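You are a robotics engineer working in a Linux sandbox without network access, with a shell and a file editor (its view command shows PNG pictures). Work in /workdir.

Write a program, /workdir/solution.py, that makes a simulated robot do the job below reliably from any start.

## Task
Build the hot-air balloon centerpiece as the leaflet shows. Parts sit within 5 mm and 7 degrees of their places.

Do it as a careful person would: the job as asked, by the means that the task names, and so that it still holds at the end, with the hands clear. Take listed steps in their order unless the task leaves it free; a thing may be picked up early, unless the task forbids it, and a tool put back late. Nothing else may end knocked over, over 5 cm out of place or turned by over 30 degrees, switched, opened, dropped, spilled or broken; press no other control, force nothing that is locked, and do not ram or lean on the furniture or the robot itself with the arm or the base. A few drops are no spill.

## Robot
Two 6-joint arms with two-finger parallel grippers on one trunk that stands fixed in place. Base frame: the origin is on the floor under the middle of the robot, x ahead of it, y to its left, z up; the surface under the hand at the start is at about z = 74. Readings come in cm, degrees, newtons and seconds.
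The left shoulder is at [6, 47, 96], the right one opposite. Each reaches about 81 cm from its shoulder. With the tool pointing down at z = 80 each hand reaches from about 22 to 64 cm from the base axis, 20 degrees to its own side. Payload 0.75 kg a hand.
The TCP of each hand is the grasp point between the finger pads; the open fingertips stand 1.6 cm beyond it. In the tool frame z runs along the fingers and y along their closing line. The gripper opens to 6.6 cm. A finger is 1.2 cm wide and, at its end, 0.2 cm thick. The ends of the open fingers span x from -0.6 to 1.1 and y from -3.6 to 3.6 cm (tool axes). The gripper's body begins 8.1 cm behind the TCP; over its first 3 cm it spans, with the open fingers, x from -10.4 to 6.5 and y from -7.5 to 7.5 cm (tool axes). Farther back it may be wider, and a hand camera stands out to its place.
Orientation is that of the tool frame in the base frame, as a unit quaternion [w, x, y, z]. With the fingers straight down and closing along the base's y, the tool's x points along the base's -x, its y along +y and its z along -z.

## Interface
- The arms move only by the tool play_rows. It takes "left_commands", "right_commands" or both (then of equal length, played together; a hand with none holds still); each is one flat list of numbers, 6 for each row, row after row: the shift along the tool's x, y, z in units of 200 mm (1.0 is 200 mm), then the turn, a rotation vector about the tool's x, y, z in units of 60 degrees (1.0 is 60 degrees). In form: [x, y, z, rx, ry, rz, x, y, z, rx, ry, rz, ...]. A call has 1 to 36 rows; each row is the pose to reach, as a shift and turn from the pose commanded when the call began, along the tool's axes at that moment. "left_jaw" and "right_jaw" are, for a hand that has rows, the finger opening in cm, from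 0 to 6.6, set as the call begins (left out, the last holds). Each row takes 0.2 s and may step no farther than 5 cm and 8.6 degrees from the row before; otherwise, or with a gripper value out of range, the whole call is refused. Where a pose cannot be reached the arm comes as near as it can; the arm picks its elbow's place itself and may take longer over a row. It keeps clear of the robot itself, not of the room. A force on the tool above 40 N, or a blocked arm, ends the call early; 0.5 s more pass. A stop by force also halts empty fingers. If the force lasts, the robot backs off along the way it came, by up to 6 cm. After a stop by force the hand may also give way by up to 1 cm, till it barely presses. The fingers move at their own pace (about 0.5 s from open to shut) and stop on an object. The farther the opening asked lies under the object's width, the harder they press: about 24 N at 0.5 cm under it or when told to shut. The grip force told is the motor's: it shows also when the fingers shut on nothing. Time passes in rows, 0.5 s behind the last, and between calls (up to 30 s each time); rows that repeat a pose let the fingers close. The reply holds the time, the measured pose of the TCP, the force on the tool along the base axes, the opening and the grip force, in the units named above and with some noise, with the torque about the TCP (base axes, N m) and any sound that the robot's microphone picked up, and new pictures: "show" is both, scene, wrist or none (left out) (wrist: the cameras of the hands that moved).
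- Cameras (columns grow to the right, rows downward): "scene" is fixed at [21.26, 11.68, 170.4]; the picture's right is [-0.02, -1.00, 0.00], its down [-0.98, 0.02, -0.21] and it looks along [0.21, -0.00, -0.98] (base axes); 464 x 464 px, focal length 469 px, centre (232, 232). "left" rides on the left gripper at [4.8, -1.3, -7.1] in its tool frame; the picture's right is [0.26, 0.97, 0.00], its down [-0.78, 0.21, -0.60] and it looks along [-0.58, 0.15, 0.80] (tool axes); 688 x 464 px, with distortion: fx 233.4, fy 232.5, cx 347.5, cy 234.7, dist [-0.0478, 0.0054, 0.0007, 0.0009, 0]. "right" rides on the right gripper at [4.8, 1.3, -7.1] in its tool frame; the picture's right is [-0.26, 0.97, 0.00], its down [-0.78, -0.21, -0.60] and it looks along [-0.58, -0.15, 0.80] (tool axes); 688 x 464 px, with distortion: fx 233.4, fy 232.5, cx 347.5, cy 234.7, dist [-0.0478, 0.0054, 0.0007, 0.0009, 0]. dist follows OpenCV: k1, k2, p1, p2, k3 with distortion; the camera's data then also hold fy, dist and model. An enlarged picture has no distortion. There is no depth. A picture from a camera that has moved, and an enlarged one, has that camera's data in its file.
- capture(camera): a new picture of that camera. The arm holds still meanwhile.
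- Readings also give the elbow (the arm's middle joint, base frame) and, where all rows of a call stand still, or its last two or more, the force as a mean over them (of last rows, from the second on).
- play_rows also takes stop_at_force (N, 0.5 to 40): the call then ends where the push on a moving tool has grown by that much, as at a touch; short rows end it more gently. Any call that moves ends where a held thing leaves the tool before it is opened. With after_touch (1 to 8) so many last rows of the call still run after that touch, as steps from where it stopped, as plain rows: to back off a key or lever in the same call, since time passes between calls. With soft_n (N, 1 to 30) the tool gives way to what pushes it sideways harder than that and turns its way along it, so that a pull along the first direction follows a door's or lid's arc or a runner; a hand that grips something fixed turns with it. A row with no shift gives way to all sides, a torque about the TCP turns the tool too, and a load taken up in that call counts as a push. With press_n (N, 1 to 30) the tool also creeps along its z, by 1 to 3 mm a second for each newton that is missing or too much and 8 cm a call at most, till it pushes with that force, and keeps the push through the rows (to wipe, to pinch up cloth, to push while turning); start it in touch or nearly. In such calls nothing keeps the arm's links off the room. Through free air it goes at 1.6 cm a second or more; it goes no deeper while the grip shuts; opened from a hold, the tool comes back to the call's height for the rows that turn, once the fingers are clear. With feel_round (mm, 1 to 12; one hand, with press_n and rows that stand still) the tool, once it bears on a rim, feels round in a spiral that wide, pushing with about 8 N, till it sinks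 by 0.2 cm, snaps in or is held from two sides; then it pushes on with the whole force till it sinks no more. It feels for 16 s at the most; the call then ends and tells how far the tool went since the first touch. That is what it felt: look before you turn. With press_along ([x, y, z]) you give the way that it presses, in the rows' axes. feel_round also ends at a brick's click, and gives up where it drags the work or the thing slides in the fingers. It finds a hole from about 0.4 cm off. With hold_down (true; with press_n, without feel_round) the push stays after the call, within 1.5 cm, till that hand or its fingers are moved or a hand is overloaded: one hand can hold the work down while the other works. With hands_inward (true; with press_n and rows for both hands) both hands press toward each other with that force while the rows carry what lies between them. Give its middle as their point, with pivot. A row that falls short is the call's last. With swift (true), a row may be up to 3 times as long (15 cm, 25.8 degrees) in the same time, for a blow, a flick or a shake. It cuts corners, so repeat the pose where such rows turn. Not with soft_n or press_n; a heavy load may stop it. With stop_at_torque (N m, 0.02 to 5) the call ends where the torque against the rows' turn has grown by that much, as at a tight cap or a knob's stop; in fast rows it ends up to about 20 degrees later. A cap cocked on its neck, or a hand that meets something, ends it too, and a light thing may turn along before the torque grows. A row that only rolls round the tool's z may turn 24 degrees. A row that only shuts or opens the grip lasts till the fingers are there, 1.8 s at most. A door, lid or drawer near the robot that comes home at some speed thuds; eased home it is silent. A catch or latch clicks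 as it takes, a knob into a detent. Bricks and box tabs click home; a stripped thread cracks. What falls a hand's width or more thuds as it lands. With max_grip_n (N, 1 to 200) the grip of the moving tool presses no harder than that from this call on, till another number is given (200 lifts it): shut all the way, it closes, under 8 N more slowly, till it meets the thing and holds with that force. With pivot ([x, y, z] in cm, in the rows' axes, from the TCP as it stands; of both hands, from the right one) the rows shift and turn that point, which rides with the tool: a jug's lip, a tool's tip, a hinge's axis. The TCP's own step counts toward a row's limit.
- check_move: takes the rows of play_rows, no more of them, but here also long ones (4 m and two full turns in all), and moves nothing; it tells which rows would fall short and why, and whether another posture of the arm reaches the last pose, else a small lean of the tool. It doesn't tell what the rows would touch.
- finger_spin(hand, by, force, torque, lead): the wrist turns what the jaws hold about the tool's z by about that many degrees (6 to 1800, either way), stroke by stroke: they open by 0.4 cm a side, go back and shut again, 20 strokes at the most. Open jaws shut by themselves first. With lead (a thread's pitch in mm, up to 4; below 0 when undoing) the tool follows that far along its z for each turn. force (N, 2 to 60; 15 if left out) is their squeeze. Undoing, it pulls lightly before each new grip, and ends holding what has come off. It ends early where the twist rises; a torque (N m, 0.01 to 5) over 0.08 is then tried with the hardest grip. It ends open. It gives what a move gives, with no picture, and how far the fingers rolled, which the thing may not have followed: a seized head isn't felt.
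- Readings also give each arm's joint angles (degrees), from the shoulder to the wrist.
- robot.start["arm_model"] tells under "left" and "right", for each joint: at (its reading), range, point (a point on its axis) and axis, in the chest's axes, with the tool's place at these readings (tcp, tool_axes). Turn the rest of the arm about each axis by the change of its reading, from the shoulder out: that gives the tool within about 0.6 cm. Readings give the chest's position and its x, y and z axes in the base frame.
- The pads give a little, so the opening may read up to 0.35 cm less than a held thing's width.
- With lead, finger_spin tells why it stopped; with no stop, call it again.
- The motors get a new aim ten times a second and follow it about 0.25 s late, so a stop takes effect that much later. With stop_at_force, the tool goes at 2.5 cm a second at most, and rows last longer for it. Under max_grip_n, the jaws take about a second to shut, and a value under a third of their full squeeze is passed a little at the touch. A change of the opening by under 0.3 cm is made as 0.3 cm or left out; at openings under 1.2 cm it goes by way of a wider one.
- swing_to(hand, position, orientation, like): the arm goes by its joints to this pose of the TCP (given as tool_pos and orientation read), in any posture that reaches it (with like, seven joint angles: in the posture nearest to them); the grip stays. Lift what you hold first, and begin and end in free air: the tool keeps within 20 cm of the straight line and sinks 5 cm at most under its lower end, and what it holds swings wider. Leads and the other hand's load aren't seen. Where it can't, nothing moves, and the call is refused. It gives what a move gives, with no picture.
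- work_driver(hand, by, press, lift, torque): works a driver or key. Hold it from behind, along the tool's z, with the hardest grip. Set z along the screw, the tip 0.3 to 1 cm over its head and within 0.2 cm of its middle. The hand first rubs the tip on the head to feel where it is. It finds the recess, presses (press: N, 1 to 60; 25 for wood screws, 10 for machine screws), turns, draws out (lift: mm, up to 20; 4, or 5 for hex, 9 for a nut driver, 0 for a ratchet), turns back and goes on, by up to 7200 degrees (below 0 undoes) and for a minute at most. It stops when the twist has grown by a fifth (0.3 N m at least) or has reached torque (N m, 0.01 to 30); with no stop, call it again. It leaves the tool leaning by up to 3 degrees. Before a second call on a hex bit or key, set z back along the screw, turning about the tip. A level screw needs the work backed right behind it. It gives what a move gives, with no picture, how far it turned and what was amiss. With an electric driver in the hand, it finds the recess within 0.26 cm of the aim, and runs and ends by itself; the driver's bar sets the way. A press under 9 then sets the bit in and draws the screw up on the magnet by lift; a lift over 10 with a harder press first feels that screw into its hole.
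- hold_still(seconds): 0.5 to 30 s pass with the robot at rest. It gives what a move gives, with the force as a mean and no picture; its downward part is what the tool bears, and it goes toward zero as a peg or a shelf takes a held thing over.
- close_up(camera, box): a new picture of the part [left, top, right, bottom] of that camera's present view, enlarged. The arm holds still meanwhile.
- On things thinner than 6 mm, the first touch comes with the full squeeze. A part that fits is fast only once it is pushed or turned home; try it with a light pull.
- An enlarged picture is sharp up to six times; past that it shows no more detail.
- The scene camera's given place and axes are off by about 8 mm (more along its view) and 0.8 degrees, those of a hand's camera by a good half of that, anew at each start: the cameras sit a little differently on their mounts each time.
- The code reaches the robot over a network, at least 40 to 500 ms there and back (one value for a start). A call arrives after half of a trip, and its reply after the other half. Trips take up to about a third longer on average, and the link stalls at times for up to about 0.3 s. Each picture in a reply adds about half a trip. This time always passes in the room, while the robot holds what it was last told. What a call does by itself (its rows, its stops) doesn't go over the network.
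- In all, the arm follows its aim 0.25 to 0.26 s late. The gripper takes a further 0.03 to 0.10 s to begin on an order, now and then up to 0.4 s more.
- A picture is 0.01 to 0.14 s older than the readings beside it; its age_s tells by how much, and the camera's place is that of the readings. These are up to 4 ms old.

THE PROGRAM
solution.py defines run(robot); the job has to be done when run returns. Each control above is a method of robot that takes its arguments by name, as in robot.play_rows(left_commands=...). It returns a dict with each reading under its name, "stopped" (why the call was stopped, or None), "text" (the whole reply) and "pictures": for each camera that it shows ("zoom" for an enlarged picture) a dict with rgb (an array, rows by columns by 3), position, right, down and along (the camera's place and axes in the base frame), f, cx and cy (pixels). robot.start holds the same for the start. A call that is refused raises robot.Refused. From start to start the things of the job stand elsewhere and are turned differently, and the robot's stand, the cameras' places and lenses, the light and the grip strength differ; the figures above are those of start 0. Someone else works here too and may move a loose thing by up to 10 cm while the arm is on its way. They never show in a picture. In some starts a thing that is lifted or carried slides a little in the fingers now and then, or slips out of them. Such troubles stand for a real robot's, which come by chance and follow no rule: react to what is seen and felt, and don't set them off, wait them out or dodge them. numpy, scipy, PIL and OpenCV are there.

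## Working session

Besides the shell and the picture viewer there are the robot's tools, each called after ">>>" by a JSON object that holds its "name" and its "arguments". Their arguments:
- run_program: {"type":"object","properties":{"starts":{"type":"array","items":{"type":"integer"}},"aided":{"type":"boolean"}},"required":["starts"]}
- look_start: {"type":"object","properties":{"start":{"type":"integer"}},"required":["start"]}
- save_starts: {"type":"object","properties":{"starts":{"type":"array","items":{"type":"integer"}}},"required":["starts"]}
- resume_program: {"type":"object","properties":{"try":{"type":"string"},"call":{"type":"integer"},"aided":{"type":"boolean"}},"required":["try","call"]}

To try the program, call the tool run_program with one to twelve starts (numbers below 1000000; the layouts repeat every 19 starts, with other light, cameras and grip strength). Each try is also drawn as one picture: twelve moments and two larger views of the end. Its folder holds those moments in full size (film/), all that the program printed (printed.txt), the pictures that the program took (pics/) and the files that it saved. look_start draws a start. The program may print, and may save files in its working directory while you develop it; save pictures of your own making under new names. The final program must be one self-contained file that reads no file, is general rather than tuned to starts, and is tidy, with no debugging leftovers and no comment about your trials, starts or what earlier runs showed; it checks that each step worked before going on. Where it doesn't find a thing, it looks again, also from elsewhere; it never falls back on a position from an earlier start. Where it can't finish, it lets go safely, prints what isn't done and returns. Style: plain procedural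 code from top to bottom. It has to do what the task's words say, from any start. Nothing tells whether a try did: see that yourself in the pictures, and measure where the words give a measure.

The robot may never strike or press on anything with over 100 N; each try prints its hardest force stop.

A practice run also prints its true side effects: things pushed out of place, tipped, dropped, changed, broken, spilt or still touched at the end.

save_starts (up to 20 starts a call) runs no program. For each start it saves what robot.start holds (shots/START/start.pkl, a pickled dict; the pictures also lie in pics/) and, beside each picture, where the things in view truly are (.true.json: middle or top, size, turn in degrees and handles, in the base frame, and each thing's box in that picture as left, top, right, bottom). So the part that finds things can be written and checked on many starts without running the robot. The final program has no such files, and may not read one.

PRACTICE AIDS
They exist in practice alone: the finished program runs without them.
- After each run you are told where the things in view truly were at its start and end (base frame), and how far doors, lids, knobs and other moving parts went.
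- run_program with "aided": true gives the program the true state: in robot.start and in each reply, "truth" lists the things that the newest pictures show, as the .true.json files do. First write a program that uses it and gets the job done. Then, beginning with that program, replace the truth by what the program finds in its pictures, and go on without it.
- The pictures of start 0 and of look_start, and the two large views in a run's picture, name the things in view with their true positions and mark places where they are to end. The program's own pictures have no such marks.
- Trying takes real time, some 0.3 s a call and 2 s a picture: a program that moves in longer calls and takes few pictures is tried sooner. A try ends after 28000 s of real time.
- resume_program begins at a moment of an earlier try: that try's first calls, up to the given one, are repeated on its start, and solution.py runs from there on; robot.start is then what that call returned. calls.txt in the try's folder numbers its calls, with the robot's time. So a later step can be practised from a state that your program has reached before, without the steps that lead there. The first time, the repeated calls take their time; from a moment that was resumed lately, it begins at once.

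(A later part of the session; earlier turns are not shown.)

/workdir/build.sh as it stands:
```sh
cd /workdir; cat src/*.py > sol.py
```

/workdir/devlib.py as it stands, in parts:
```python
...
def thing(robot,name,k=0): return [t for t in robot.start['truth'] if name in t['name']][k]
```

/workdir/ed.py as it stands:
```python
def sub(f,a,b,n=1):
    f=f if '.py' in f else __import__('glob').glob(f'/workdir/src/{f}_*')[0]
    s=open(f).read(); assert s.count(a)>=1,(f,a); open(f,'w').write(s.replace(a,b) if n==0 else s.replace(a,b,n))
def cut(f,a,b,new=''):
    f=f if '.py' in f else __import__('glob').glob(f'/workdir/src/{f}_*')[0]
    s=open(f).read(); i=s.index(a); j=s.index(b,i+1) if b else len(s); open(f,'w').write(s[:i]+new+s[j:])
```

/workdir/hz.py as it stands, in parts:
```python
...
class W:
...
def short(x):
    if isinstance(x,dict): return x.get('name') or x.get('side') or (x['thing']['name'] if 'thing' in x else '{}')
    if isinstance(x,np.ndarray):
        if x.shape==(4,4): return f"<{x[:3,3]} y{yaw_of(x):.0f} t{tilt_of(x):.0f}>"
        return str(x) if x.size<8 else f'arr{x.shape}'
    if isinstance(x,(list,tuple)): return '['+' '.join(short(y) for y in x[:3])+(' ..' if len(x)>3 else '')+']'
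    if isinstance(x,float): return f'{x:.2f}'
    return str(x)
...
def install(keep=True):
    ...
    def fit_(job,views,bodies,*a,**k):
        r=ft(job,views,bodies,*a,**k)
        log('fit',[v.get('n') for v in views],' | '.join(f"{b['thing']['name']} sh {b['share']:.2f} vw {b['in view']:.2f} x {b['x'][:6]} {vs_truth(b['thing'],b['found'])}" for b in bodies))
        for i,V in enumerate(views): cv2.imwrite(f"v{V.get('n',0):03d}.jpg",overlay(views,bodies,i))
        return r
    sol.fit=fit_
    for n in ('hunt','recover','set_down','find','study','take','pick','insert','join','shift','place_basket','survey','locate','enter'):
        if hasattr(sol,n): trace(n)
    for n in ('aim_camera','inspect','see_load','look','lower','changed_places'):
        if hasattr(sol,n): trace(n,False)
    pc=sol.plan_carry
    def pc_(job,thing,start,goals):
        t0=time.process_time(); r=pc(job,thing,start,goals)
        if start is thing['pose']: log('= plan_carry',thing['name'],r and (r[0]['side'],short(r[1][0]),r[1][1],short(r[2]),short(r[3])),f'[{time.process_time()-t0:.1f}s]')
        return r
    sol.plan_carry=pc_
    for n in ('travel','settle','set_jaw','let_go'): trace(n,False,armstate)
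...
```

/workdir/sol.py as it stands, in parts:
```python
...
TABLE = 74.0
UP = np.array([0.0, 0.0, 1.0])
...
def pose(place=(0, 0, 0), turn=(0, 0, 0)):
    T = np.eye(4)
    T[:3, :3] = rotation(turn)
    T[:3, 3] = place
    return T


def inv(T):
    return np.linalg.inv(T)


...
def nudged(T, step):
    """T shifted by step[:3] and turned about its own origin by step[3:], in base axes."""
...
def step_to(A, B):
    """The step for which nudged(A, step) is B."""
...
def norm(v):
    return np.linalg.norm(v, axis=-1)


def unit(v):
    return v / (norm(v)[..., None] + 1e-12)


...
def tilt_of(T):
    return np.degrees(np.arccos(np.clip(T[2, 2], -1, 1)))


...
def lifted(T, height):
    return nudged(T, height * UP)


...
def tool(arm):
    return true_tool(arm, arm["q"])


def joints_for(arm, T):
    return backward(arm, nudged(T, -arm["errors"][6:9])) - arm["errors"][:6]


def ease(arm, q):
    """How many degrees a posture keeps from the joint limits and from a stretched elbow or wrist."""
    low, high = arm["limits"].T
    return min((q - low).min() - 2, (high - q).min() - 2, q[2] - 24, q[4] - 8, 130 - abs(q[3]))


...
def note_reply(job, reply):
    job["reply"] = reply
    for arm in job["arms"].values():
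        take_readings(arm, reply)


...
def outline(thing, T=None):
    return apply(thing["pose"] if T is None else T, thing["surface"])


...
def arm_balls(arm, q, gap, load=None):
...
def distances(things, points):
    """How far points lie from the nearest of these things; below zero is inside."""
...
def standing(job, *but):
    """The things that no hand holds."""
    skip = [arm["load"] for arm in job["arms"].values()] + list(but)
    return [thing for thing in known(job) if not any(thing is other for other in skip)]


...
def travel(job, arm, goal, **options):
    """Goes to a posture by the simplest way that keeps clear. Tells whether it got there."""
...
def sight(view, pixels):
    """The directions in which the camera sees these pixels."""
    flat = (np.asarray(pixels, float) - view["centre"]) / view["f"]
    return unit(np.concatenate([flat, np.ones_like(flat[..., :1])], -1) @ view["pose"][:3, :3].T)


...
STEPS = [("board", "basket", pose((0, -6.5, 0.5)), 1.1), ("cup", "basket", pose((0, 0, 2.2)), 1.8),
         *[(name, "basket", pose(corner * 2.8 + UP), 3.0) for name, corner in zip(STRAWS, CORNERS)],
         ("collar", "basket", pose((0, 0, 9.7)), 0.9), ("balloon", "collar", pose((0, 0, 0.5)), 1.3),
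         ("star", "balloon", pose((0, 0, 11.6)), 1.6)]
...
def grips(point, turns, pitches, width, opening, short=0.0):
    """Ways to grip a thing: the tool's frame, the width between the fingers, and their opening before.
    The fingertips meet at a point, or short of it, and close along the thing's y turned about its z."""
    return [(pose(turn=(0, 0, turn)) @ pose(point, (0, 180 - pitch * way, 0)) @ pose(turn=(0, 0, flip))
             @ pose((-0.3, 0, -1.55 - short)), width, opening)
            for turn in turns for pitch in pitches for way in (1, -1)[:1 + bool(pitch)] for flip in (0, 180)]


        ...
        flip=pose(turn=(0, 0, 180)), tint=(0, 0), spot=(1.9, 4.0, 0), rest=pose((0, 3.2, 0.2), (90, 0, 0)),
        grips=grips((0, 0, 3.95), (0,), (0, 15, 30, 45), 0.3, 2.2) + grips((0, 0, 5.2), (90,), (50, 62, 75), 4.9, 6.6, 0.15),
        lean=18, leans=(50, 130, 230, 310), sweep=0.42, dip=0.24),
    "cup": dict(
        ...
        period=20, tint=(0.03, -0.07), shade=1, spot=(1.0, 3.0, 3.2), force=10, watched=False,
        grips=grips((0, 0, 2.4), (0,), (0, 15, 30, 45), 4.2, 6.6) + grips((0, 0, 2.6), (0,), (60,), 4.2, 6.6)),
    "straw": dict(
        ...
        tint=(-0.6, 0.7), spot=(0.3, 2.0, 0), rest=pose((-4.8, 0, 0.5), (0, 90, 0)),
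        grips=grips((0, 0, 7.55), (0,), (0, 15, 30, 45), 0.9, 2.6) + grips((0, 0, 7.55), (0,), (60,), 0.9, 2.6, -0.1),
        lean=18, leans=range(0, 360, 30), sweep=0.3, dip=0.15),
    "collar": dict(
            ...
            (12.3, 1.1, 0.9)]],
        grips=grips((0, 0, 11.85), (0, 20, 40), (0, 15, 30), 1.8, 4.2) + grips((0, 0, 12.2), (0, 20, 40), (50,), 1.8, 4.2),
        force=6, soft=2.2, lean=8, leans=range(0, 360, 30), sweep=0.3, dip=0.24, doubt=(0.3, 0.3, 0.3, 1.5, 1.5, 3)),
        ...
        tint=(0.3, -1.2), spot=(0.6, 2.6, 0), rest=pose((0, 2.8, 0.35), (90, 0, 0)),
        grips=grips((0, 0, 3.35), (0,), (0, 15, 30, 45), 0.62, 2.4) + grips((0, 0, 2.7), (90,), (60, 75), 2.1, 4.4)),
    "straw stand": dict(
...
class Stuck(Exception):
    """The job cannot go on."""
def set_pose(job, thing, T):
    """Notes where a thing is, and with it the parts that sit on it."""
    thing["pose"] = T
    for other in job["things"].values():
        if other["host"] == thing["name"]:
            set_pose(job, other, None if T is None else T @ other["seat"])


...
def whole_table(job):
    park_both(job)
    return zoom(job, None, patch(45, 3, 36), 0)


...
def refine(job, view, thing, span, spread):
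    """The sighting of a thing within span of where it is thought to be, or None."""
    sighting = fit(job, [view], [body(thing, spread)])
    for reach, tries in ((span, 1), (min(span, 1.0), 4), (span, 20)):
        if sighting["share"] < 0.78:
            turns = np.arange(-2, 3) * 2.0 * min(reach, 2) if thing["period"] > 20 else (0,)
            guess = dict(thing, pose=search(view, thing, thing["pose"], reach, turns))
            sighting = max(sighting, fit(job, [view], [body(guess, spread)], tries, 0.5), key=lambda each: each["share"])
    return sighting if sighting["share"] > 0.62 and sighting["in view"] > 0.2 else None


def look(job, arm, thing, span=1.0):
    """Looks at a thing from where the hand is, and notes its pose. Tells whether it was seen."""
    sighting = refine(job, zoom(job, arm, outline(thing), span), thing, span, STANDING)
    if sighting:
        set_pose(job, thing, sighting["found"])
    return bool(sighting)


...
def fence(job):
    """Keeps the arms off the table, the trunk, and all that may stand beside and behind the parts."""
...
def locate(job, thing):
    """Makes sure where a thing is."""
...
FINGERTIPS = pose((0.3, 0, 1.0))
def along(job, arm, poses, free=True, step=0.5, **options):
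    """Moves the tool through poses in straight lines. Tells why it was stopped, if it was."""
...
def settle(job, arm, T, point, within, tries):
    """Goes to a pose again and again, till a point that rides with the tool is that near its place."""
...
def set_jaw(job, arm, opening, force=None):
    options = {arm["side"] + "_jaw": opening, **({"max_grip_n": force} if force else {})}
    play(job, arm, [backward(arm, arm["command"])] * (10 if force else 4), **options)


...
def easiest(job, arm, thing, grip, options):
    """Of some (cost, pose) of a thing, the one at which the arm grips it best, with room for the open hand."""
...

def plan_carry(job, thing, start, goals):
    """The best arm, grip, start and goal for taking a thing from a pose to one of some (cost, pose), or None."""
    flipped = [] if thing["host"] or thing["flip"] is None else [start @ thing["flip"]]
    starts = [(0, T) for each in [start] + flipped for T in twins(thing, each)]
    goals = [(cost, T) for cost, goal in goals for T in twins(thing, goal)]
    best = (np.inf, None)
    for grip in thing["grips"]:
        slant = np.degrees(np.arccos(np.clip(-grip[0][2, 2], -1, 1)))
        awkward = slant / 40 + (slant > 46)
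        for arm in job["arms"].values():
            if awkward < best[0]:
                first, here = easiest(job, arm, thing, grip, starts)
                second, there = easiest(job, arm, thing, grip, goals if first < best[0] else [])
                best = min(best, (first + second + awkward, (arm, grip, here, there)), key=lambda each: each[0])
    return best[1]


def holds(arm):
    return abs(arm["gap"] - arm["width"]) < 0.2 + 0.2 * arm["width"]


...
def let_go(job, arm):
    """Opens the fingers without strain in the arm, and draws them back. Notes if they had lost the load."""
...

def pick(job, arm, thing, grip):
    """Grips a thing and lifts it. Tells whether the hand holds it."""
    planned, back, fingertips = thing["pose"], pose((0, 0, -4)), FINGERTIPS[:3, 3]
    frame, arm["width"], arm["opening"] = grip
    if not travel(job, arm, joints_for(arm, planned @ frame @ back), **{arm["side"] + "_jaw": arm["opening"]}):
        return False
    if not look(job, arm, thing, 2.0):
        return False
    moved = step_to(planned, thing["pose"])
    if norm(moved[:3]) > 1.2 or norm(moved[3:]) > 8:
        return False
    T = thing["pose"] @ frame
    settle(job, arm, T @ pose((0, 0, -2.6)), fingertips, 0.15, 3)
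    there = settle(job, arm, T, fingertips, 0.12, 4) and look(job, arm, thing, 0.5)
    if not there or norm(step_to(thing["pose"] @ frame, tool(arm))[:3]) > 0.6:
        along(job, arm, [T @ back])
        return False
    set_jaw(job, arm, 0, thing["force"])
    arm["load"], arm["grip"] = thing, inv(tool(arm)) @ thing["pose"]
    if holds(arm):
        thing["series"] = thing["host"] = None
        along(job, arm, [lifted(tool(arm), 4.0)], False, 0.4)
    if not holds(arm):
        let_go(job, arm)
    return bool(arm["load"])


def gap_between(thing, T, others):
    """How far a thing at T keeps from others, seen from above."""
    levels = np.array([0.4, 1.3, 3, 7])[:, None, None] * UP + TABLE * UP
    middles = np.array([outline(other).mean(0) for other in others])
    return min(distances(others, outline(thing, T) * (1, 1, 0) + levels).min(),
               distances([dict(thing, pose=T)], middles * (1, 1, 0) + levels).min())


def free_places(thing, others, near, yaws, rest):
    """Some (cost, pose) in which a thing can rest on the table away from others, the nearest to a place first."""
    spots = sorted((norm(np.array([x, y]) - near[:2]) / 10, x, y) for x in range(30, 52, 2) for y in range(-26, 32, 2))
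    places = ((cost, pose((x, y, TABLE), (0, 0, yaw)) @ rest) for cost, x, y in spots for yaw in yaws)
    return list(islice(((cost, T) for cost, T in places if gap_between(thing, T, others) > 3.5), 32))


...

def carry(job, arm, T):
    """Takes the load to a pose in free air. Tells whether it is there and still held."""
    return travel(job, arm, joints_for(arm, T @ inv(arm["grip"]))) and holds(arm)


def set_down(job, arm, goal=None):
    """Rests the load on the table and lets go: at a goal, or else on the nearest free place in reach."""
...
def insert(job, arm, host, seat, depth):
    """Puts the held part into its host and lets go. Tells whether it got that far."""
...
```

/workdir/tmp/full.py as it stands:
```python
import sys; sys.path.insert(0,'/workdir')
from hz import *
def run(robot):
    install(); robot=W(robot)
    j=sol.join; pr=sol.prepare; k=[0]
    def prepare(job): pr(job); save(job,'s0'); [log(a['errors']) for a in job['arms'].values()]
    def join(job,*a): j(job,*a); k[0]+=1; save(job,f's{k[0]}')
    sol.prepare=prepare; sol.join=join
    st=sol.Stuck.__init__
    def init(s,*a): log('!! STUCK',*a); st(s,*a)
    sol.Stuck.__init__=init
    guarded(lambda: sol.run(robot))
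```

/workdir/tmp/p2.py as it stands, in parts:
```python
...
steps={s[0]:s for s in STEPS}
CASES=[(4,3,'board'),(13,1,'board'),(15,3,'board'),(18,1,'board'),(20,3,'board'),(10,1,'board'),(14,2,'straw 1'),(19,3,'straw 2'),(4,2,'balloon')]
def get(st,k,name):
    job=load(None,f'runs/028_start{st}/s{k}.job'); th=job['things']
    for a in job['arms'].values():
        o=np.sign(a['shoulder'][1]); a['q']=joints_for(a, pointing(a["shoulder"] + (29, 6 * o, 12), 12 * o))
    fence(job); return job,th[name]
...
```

View /workdir/tmp/m.jpg

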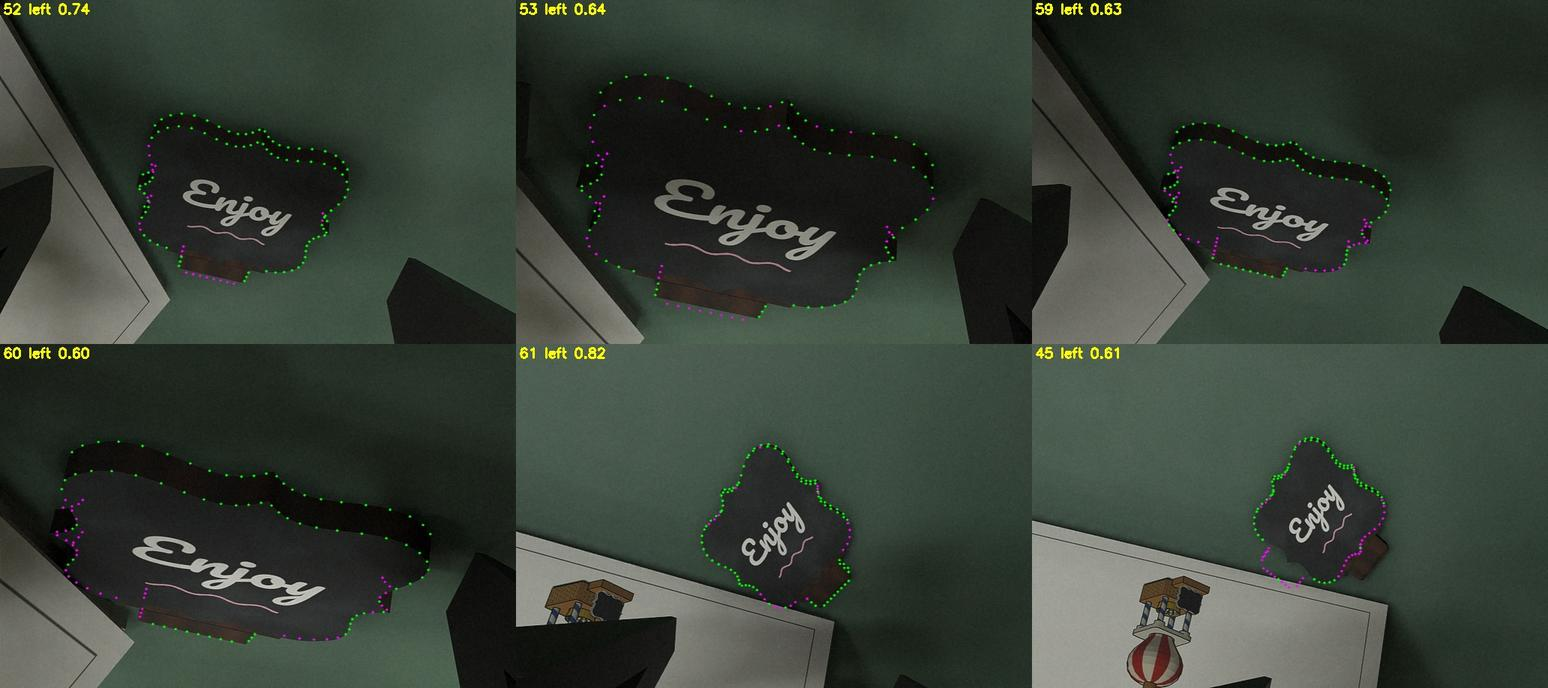

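```bash
cd /workdir; cat > tmp/p3.py <<'E'
import sys; sys.path.insert(0,'/workdir'); sys.path.insert(0,'/workdir/tmp')
from p2 import *
def why(job,a,s,gr,T):
    f,_,op=gr
    if (T@f)[2,2]>=0: return None
    ps=[joints_for(a, e@f@pose((0,0,-b))) for e,b in ((T,0),(T,4),(lifted(T,4),0))]
    balls=np.array([arm_balls(a,q,op) for q in ps]); d={t.get('name','room'+str(i)):(distances([t],balls[...,:3])-balls[...,3]).min() for i,t in enumerate(standing(job,s)+job['room'])}
    k=min(d,key=d.get)
    return f"e{min(ease(a,q) for q in ps):.0f} {k}:{d[k]:.2f}"
if __name__=='__main__':
  for st,k,name in [CASES[i] for i in (0,3,6)]:
    job,s=get(st,k,name); th=job['things']; _,h,seat,_=steps[name]; g=th[h]['pose']@seat
    print(st,name)
    for a in job['arms'].values():
        print(' ',a['side'],[(i,why(job,a,s,gr,s['pose'])) for i,gr in enumerate(s['grips']) if i>=14 and why(job,a,s,gr,s['pose'])])
        if st==18: print('  goal',[(i,why(job,a,s,gr,g)) for i,gr in enumerate(s['grips']) if i>=14])
E
python3 tmp/p3.py; python3 - <<'E'
import sys; sys.path.insert(0,'/workdir')
from hz import *
print(BOARD_EDGES[:,[0,2]][BOARD_EDGES[:,0]>0].round(2).tolist())
E
```

```text
4 board
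  left [(16, 'e26 straw 1:-1.19'), (17, 'e26 straw 1:-0.95'), (20, 'e28 straw 1:-1.14'), (21, 'e28 straw 2:-1.26'), (24, 'e27 straw 2:-0.89'), (25, 'e28 straw 2:-1.20')]
  right [(16, 'e-11 basket:0.43'), (17, 'e-11 basket:-0.72'), (20, 'e-10 straw 3:-0.99'), (21, 'e-10 straw 3:-1.01'), (24, 'e-8 basket:-2.39'), (25, 'e-9 basket:-2.20')]
18 board
  left [(16, 'e-12 cup:-1.42'), (17, 'e-13 room13:-2.65'), (20, 'e-10 cup:0.02'), (21, 'e-11 room13:-1.87'), (24, 'e-9 room12:0.29'), (25, 'e-9 room13:-0.38')]
  goal [(14, 'e-10 room12:0.58'), (15, 'e-10 room12:-3.02'), (16, 'e24 basket:1.92'), (17, 'e25 basket:1.92'), (18, 'e-13 room12:-1.22'), (19, 'e-13 room12:-3.51'), (20, 'e20 cup:-0.12'), (21, 'e21 basket:0.50'), (22, 'e-17 room12:-2.64'), (23, 'e-17 room12:-3.40'), (24, 'e14 room12:-3.61'), (25, 'e15 basket:-1.74')]
  right [(16, 'e-11 collar:-0.21'), (17, 'e-12 room12:-0.21'), (20, 'e-10 collar:0.06'), (21, 'e-10 collar:-0.39'), (24, 'e-9 room12:0.45'), (25, 'e-9 room12:0.49')]
  goal [(14, 'e-51 room12:1.17'), (15, 'e-51 room12:-1.35'), (16, 'e-14 basket:0.63'), (17, 'e-15 basket:2.92'), (18, 'e-52 room12:-0.34'), (19, 'e-52 room12:-1.57'), (20, 'e-23 basket:-2.68'), (21, 'e-24 basket:1.41'), (22, 'e-52 room12:-2.54'), (23, 'e-52 room12:-3.61'), (24, 'e-33 basket:-4.79'), (25, 'e-33 basket:1.96')]
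14 straw 1
  left [(14, 'e-11 room11:0.11'), (15, 'e-10 room11:0.08')]
  right [(14, 'e-11 room11:0.09'), (15, 'e-11 room11:0.10')]
[[1.1, 0.31], [1.1, 0.59], [1.1, 0.86], [1.61, 1.18], [1.9, 1.23], [2.14, 1.36], [2.34, 1.56], [2.47, 1.8], [2.52, 2.09], [2.47, 2.41], [2.39, 2.71], [2.33, 2.96], [2.33, 3.18], [2.39, 3.37], [2.49, 3.51], [2.62, 3.63], [2.62, 3.77], [2.49, 3.89], [2.39, 4.03], [2.33, 4.22], [2.33, 4.44], [2.39, 4.69], [2.47, 4.99], [2.52, 5.31], [2.47, 5.6], [2.34, 5.84], [2.14, 6.04], [1.9, 6.17], [1.61, 6.22], [1.29, 6.17], [0.99, 6.09], [0.74, 6.03], [0.52, 6.03], [0.33, 6.09], [0.19, 6.19], [0.07, 6.32], [0.12, 0.0], [0.35, 0.0], [0.58, 0.0], [0.81, 0.0]]
```

```bash
cd /workdir; cp -r src tmp/src_bak_1500; python3 - <<'E'
from ed import *
# more grips
sub('50','''        grips=grips((0, 0, 3.95), (0,), (0, 15, 30, 45), 0.3, 2.2) + grips((0, 0, 5.2), (90,), (50, 62, 75), 4.9, 6.6, 0.15),
''','''        grips=grips((0, 0, 3.95), (0,), (0, 15, 30, 45, 70, 100, 130, 160), 0.3, 2.2)
        + grips((0, 0, 5.3), (90,), (50, 62, 75, 90, 110), 4.9, 6.6, 0.15)
        + grips((0, 0, 2.1), (90,), (70, 90, 110), 4.9, 6.6, 0.15) + grips((0, 0, 0.45), (90,), (90, 115), 2.2, 3.8, 0.15),
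''')
sub('50','''grips((0, 0, 2.6), (0,), (60,), 4.2, 6.6)),''','''grips((0, 0, 2.6), (0,), (60, 90), 4.2, 6.6)
        + grips((0, 0, 1.3), (0,), (135,), 3.8, 6.6)),''')
sub('50','''grips((0, 0, 7.55), (0,), (60,), 0.9, 2.6, -0.1),''','''grips((0, 0, 7.55), (0,), (60,), 0.9, 2.6, -0.1)
        + grips((0, 0, 8.6), (0,), (75, 90, 110), 0.9, 2.4, -0.2) + grips((0, 0, 4.8), (0,), (70, 90), 0.9, 2.4, -0.2),''')
sub('50','''grips((0, 0, 12.2), (0, 20, 40), (50,), 1.8, 4.2),''','''grips((0, 0, 12.3), (0, 20, 40), (50, 75, 100), 1.8, 4.2)
        + grips((0, 0, 0.9), (0, 20, 40), (120, 150), 3.5, 5.6),''')
sub('50','''(0, 15, 30, 45), 0.62, 2.4) + grips((0, 0, 2.7), (90,), (60, 75), 2.1, 4.4)),''','''(0, 15, 30, 45, 70, 100), 0.62, 2.4)
        + grips((0, 0, 2.7), (90,), (60, 75, 90, 110), 2.1, 4.4, 0.1) + grips((0, 0, 1.0), (90,), (90, 115), 0.6, 2.4, 0.1)),''')
sub('80','''def plan_carry(job, thing, start, goals):
    """The best arm, grip, start and goal for taking a thing from a pose to one of some (cost, pose), or None."""''','''def plan_carry(job, thing, start, goals, failed=()):
    """The best arm, grip, start and goal for taking a thing from a pose to one of some (cost, pose), or None.
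    What has failed in earlier plans counts against an arm and a grip."""''')
sub('80','''        awkward = slant / 40 + (slant > 46)
        for arm in job["arms"].values():
''','''        for arm in job["arms"].values():
            awkward = slant / 40 + (slant > 46) + sum(0.5 + 2 * (plan[1] is grip) for plan in failed if plan[0] is arm)
''')
cut('80','def pick(','def gap_between','''def approach(job, arm, thing, grip):
    """Brings the open fingers to a thing by sight. Tells whether they are round it."""
    frame, back, fingertips = grip[0], pose((0, 0, -4)), FINGERTIPS[:3, 3]
    for _ in range(3):
        planned = thing["pose"]
        there = travel(job, arm, joints_for(arm, planned @ frame @ back), **{arm["side"] + "_jaw": arm["opening"]})
        if not there or not look(job, arm, thing, 2.0):
            return False
        moved = step_to(planned, thing["pose"])
        if norm(moved[:3]) < 1.2 and norm(moved[3:]) < 8:
            break
        if easiest(job, arm, thing, grip, [(0, thing["pose"])])[1] is None:
            return False
    T = thing["pose"] @ frame
    settle(job, arm, T @ pose((0, 0, -2.6)), fingertips, 0.15, 3)
    there = settle(job, arm, T, fingertips, 0.12, 4) and look(job, arm, thing, 0.5)
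    if there and norm(step_to(thing["pose"] @ frame, tool(arm))[:3]) < 0.6:
        return True
    along(job, arm, [T @ back])
    return False


def pick(job, arm, thing, grip):
    """Grips a thing and lifts it. Round a flat thing, the fingertips shut along the table.
    Tells whether the hand holds it."""
    _, arm["width"], arm["opening"] = grip
    if not approach(job, arm, thing, grip):
        return False
    heights = outline(thing)[:, 2]
    if np.ptp(heights) < 0.9:
        balls = arm_balls(arm, arm["q"], arm["gap"])
        along(job, arm, [lifted(tool(arm), heights.min() - 0.3 - (balls[:, 2] - balls[:, 3]).min())], False, 0.1)
    set_jaw(job, arm, 0, thing["force"])
    arm["load"], arm["grip"] = thing, inv(tool(arm)) @ thing["pose"]
    if holds(arm):
        thing["series"] = thing["host"] = None
        along(job, arm, [lifted(tool(arm), 4.0)], False, 0.4)
    if not holds(arm):
        let_go(job, arm)
    return bool(arm["load"])


''')
cut('80','def free_places(','def carry(','''def free_places(thing, others, near, yaws, rest, count=32):
    """Some (cost, pose) in which a thing can rest on the table away from others, the nearest to a place first."""
    spots = sorted((norm(np.array([x, y]) - near[:2]) / 10, x, y) for x in range(30, 52, 2) for y in range(-26, 32, 2))
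    places = ((cost, pose((x, y, TABLE), (0, 0, yaw)) @ rest) for cost, x, y in spots for yaw in yaws)
    return list(islice(((cost, T) for cost, T in places if gap_between(thing, T, others) > 3.5), count))


def righted(thing, angle):
    """How a thing would rest on the origin if it were turned toward upright by up to some degrees."""
    T = thing["pose"]
    T = nudged(T, np.r_[0, 0, 0, unit(np.cross(T[:3, 2], UP)) * min(angle, tilt_of(T))])
    points = outline(thing, T)
    return nudged(T, -np.r_[points[:, :2].mean(0), points[:, 2].min()])


def plan_detour(job, thing, goals, failed):
    """A plan for laying a thing down where a hand can take it on to its goal, or at least in the open."""
    others, yaws = standing(job, thing), range(0, 360, 45)
    places = free_places(thing, others, (38, 0), yaws, thing["rest"], 300)
    stops = list(islice((stop for stop in places if plan_carry(job, thing, stop[1], goals)), 16))
    plan = plan_carry(job, thing, thing["pose"], stops, failed)
    for angle in (90, 45, 0):
        stops = free_places(thing, others, (38, 0), yaws, righted(thing, angle))
        plan = plan or plan_carry(job, thing, thing["pose"], stops, failed)
    return plan


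def take(job, thing, goals):
    """Picks a thing up for one of some (cost, pose); if no hand can take it there, it is first laid down
    elsewhere. Gives the arm that holds it and the pose chosen."""
    failed = []
    for _ in range(10):
        job["before"] = whole_table(job)
        fence(job)
        direct = plan_carry(job, thing, thing["pose"], goals, failed)
        plan = direct or plan_detour(job, thing, goals, failed)
        if not plan:
            raise Stuck("no hand can take the " + thing["kind"] + " to its place")
        arm, grip, start, goal = plan
        set_pose(job, thing, start)
        if not pick(job, arm, thing, grip):
            failed.append(plan)
        elif direct:
            return arm, goal
        else:
            set_down(job, arm, goal)
        locate(job, thing)
    raise Stuck("I cannot pick up the " + thing["kind"])


''')
sub('hz.py','''    def pc_(job,thing,start,goals):
        t0=time.process_time(); r=pc(job,thing,start,goals)''','''    def pc_(job,thing,start,goals,*a):
        t0=time.process_time(); r=pc(job,thing,start,goals,*a)''')
E
sh build.sh; cat > tmp/p4.py <<'E'
import sys; sys.path.insert(0,'/workdir'); sys.path.insert(0,'/workdir/tmp')
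from p2 import *
for st,k,name in CASES:
    job,s=get(st,k,name); th=job['things']; _,h,seat,_=steps[name]
    if name=='balloon': th['collar']['pose']=th['basket']['pose']@STEPS[-3][2]
    g=th[h]['pose']@seat; t0=time.time(); print(st,name,end=': ')
    for n in range(3):
        d=plan_carry(job,s,s['pose'],[(0,g)]); p=d or plan_detour(job,s,[(0,g)],[])
        if not p: print('NONE',end=' '); break
        print('direct' if d else 'detour',p[0]['side'],short(p[1][0]),p[1][1],'' if d else short(p[3]),end=' | ')
        if d: break
        s['pose']=p[3]
    print(f'{time.time()-t0:.0f}s')
E
python3 tmp/p4.py
```

```text
4 board: detour left <[0.  1.7 5.6] y-90 t90> 4.9 <[38.17 -7.75 74.15] y82 t45> | direct right <[-0.52  0.    5.44] y0 t150> 0.3  | 88s
13 board: detour right <[0.   1.7  0.15] y90 t90> 2.2 <[ 34.26 -16.26  74.2 ] y-135 t90> | direct left <[0.   1.64 5.83] y90 t118> 4.9  | 56s
15 board: detour right <[0.  1.7 2.4] y-90 t90> 4.9 <[45.78 -3.85 74.15] y173 t45> | direct left <[0.3 0.  5.5] y0 t180> 0.3  | 103s
18 board: detour left <[0.   1.7  0.75] y-90 t90> 2.2 <[43.74  3.74 74.2 ] y135 t90> | direct left <[0.   1.64 5.83] y90 t118> 4.9  | 33s
20 board: detour left <[-1.58  0.    3.98] y0 t80> 0.3 <[44.01 -2.37 74.82] y-90 t38> | direct right <[-0.69 -0.    5.37] y180 t165> 0.3  | 123s
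10 board: direct left <[0.   1.5  6.16] y90 t130> 4.9  | 0s
14 straw 1: direct left <[ 1.17 -0.    5.54] y180 t110> 0.9  | 3s
19 straw 2: direct left <[ 0.88 -0.    8.86] y180 t135> 0.9  | 4s
4 balloon: detour right <[-1.19 -0.   -0.13] y180 t60> 3.5 <[ 35.63 -12.3   79.98] y-160 t96> | direct right <[ 1.33  0.49 12.99] y-160 t105> 1.8  | 78s
```

```bash
cd /workdir; python3 - <<'E'
from ed import *
sub('70','''    return sighting if sighting["share"] > 0.62 and sighting["in view"] > 0.2 else None''','''    unmoved = norm(step_to(thing["pose"], sighting["found"])[:3]) < 0.35
    return sighting if sighting["share"] > (0.52 if unmoved else 0.62) and sighting["in view"] > 0.2 else None''')
sub('hz.py',"for n in ('aim_camera','inspect',","for n in ('approach','plan_detour','aim_camera','inspect',")
E
sh build.sh; cp tmp/full.py solution.py; python3 -c "import sol"
```

```text
(no output)
```

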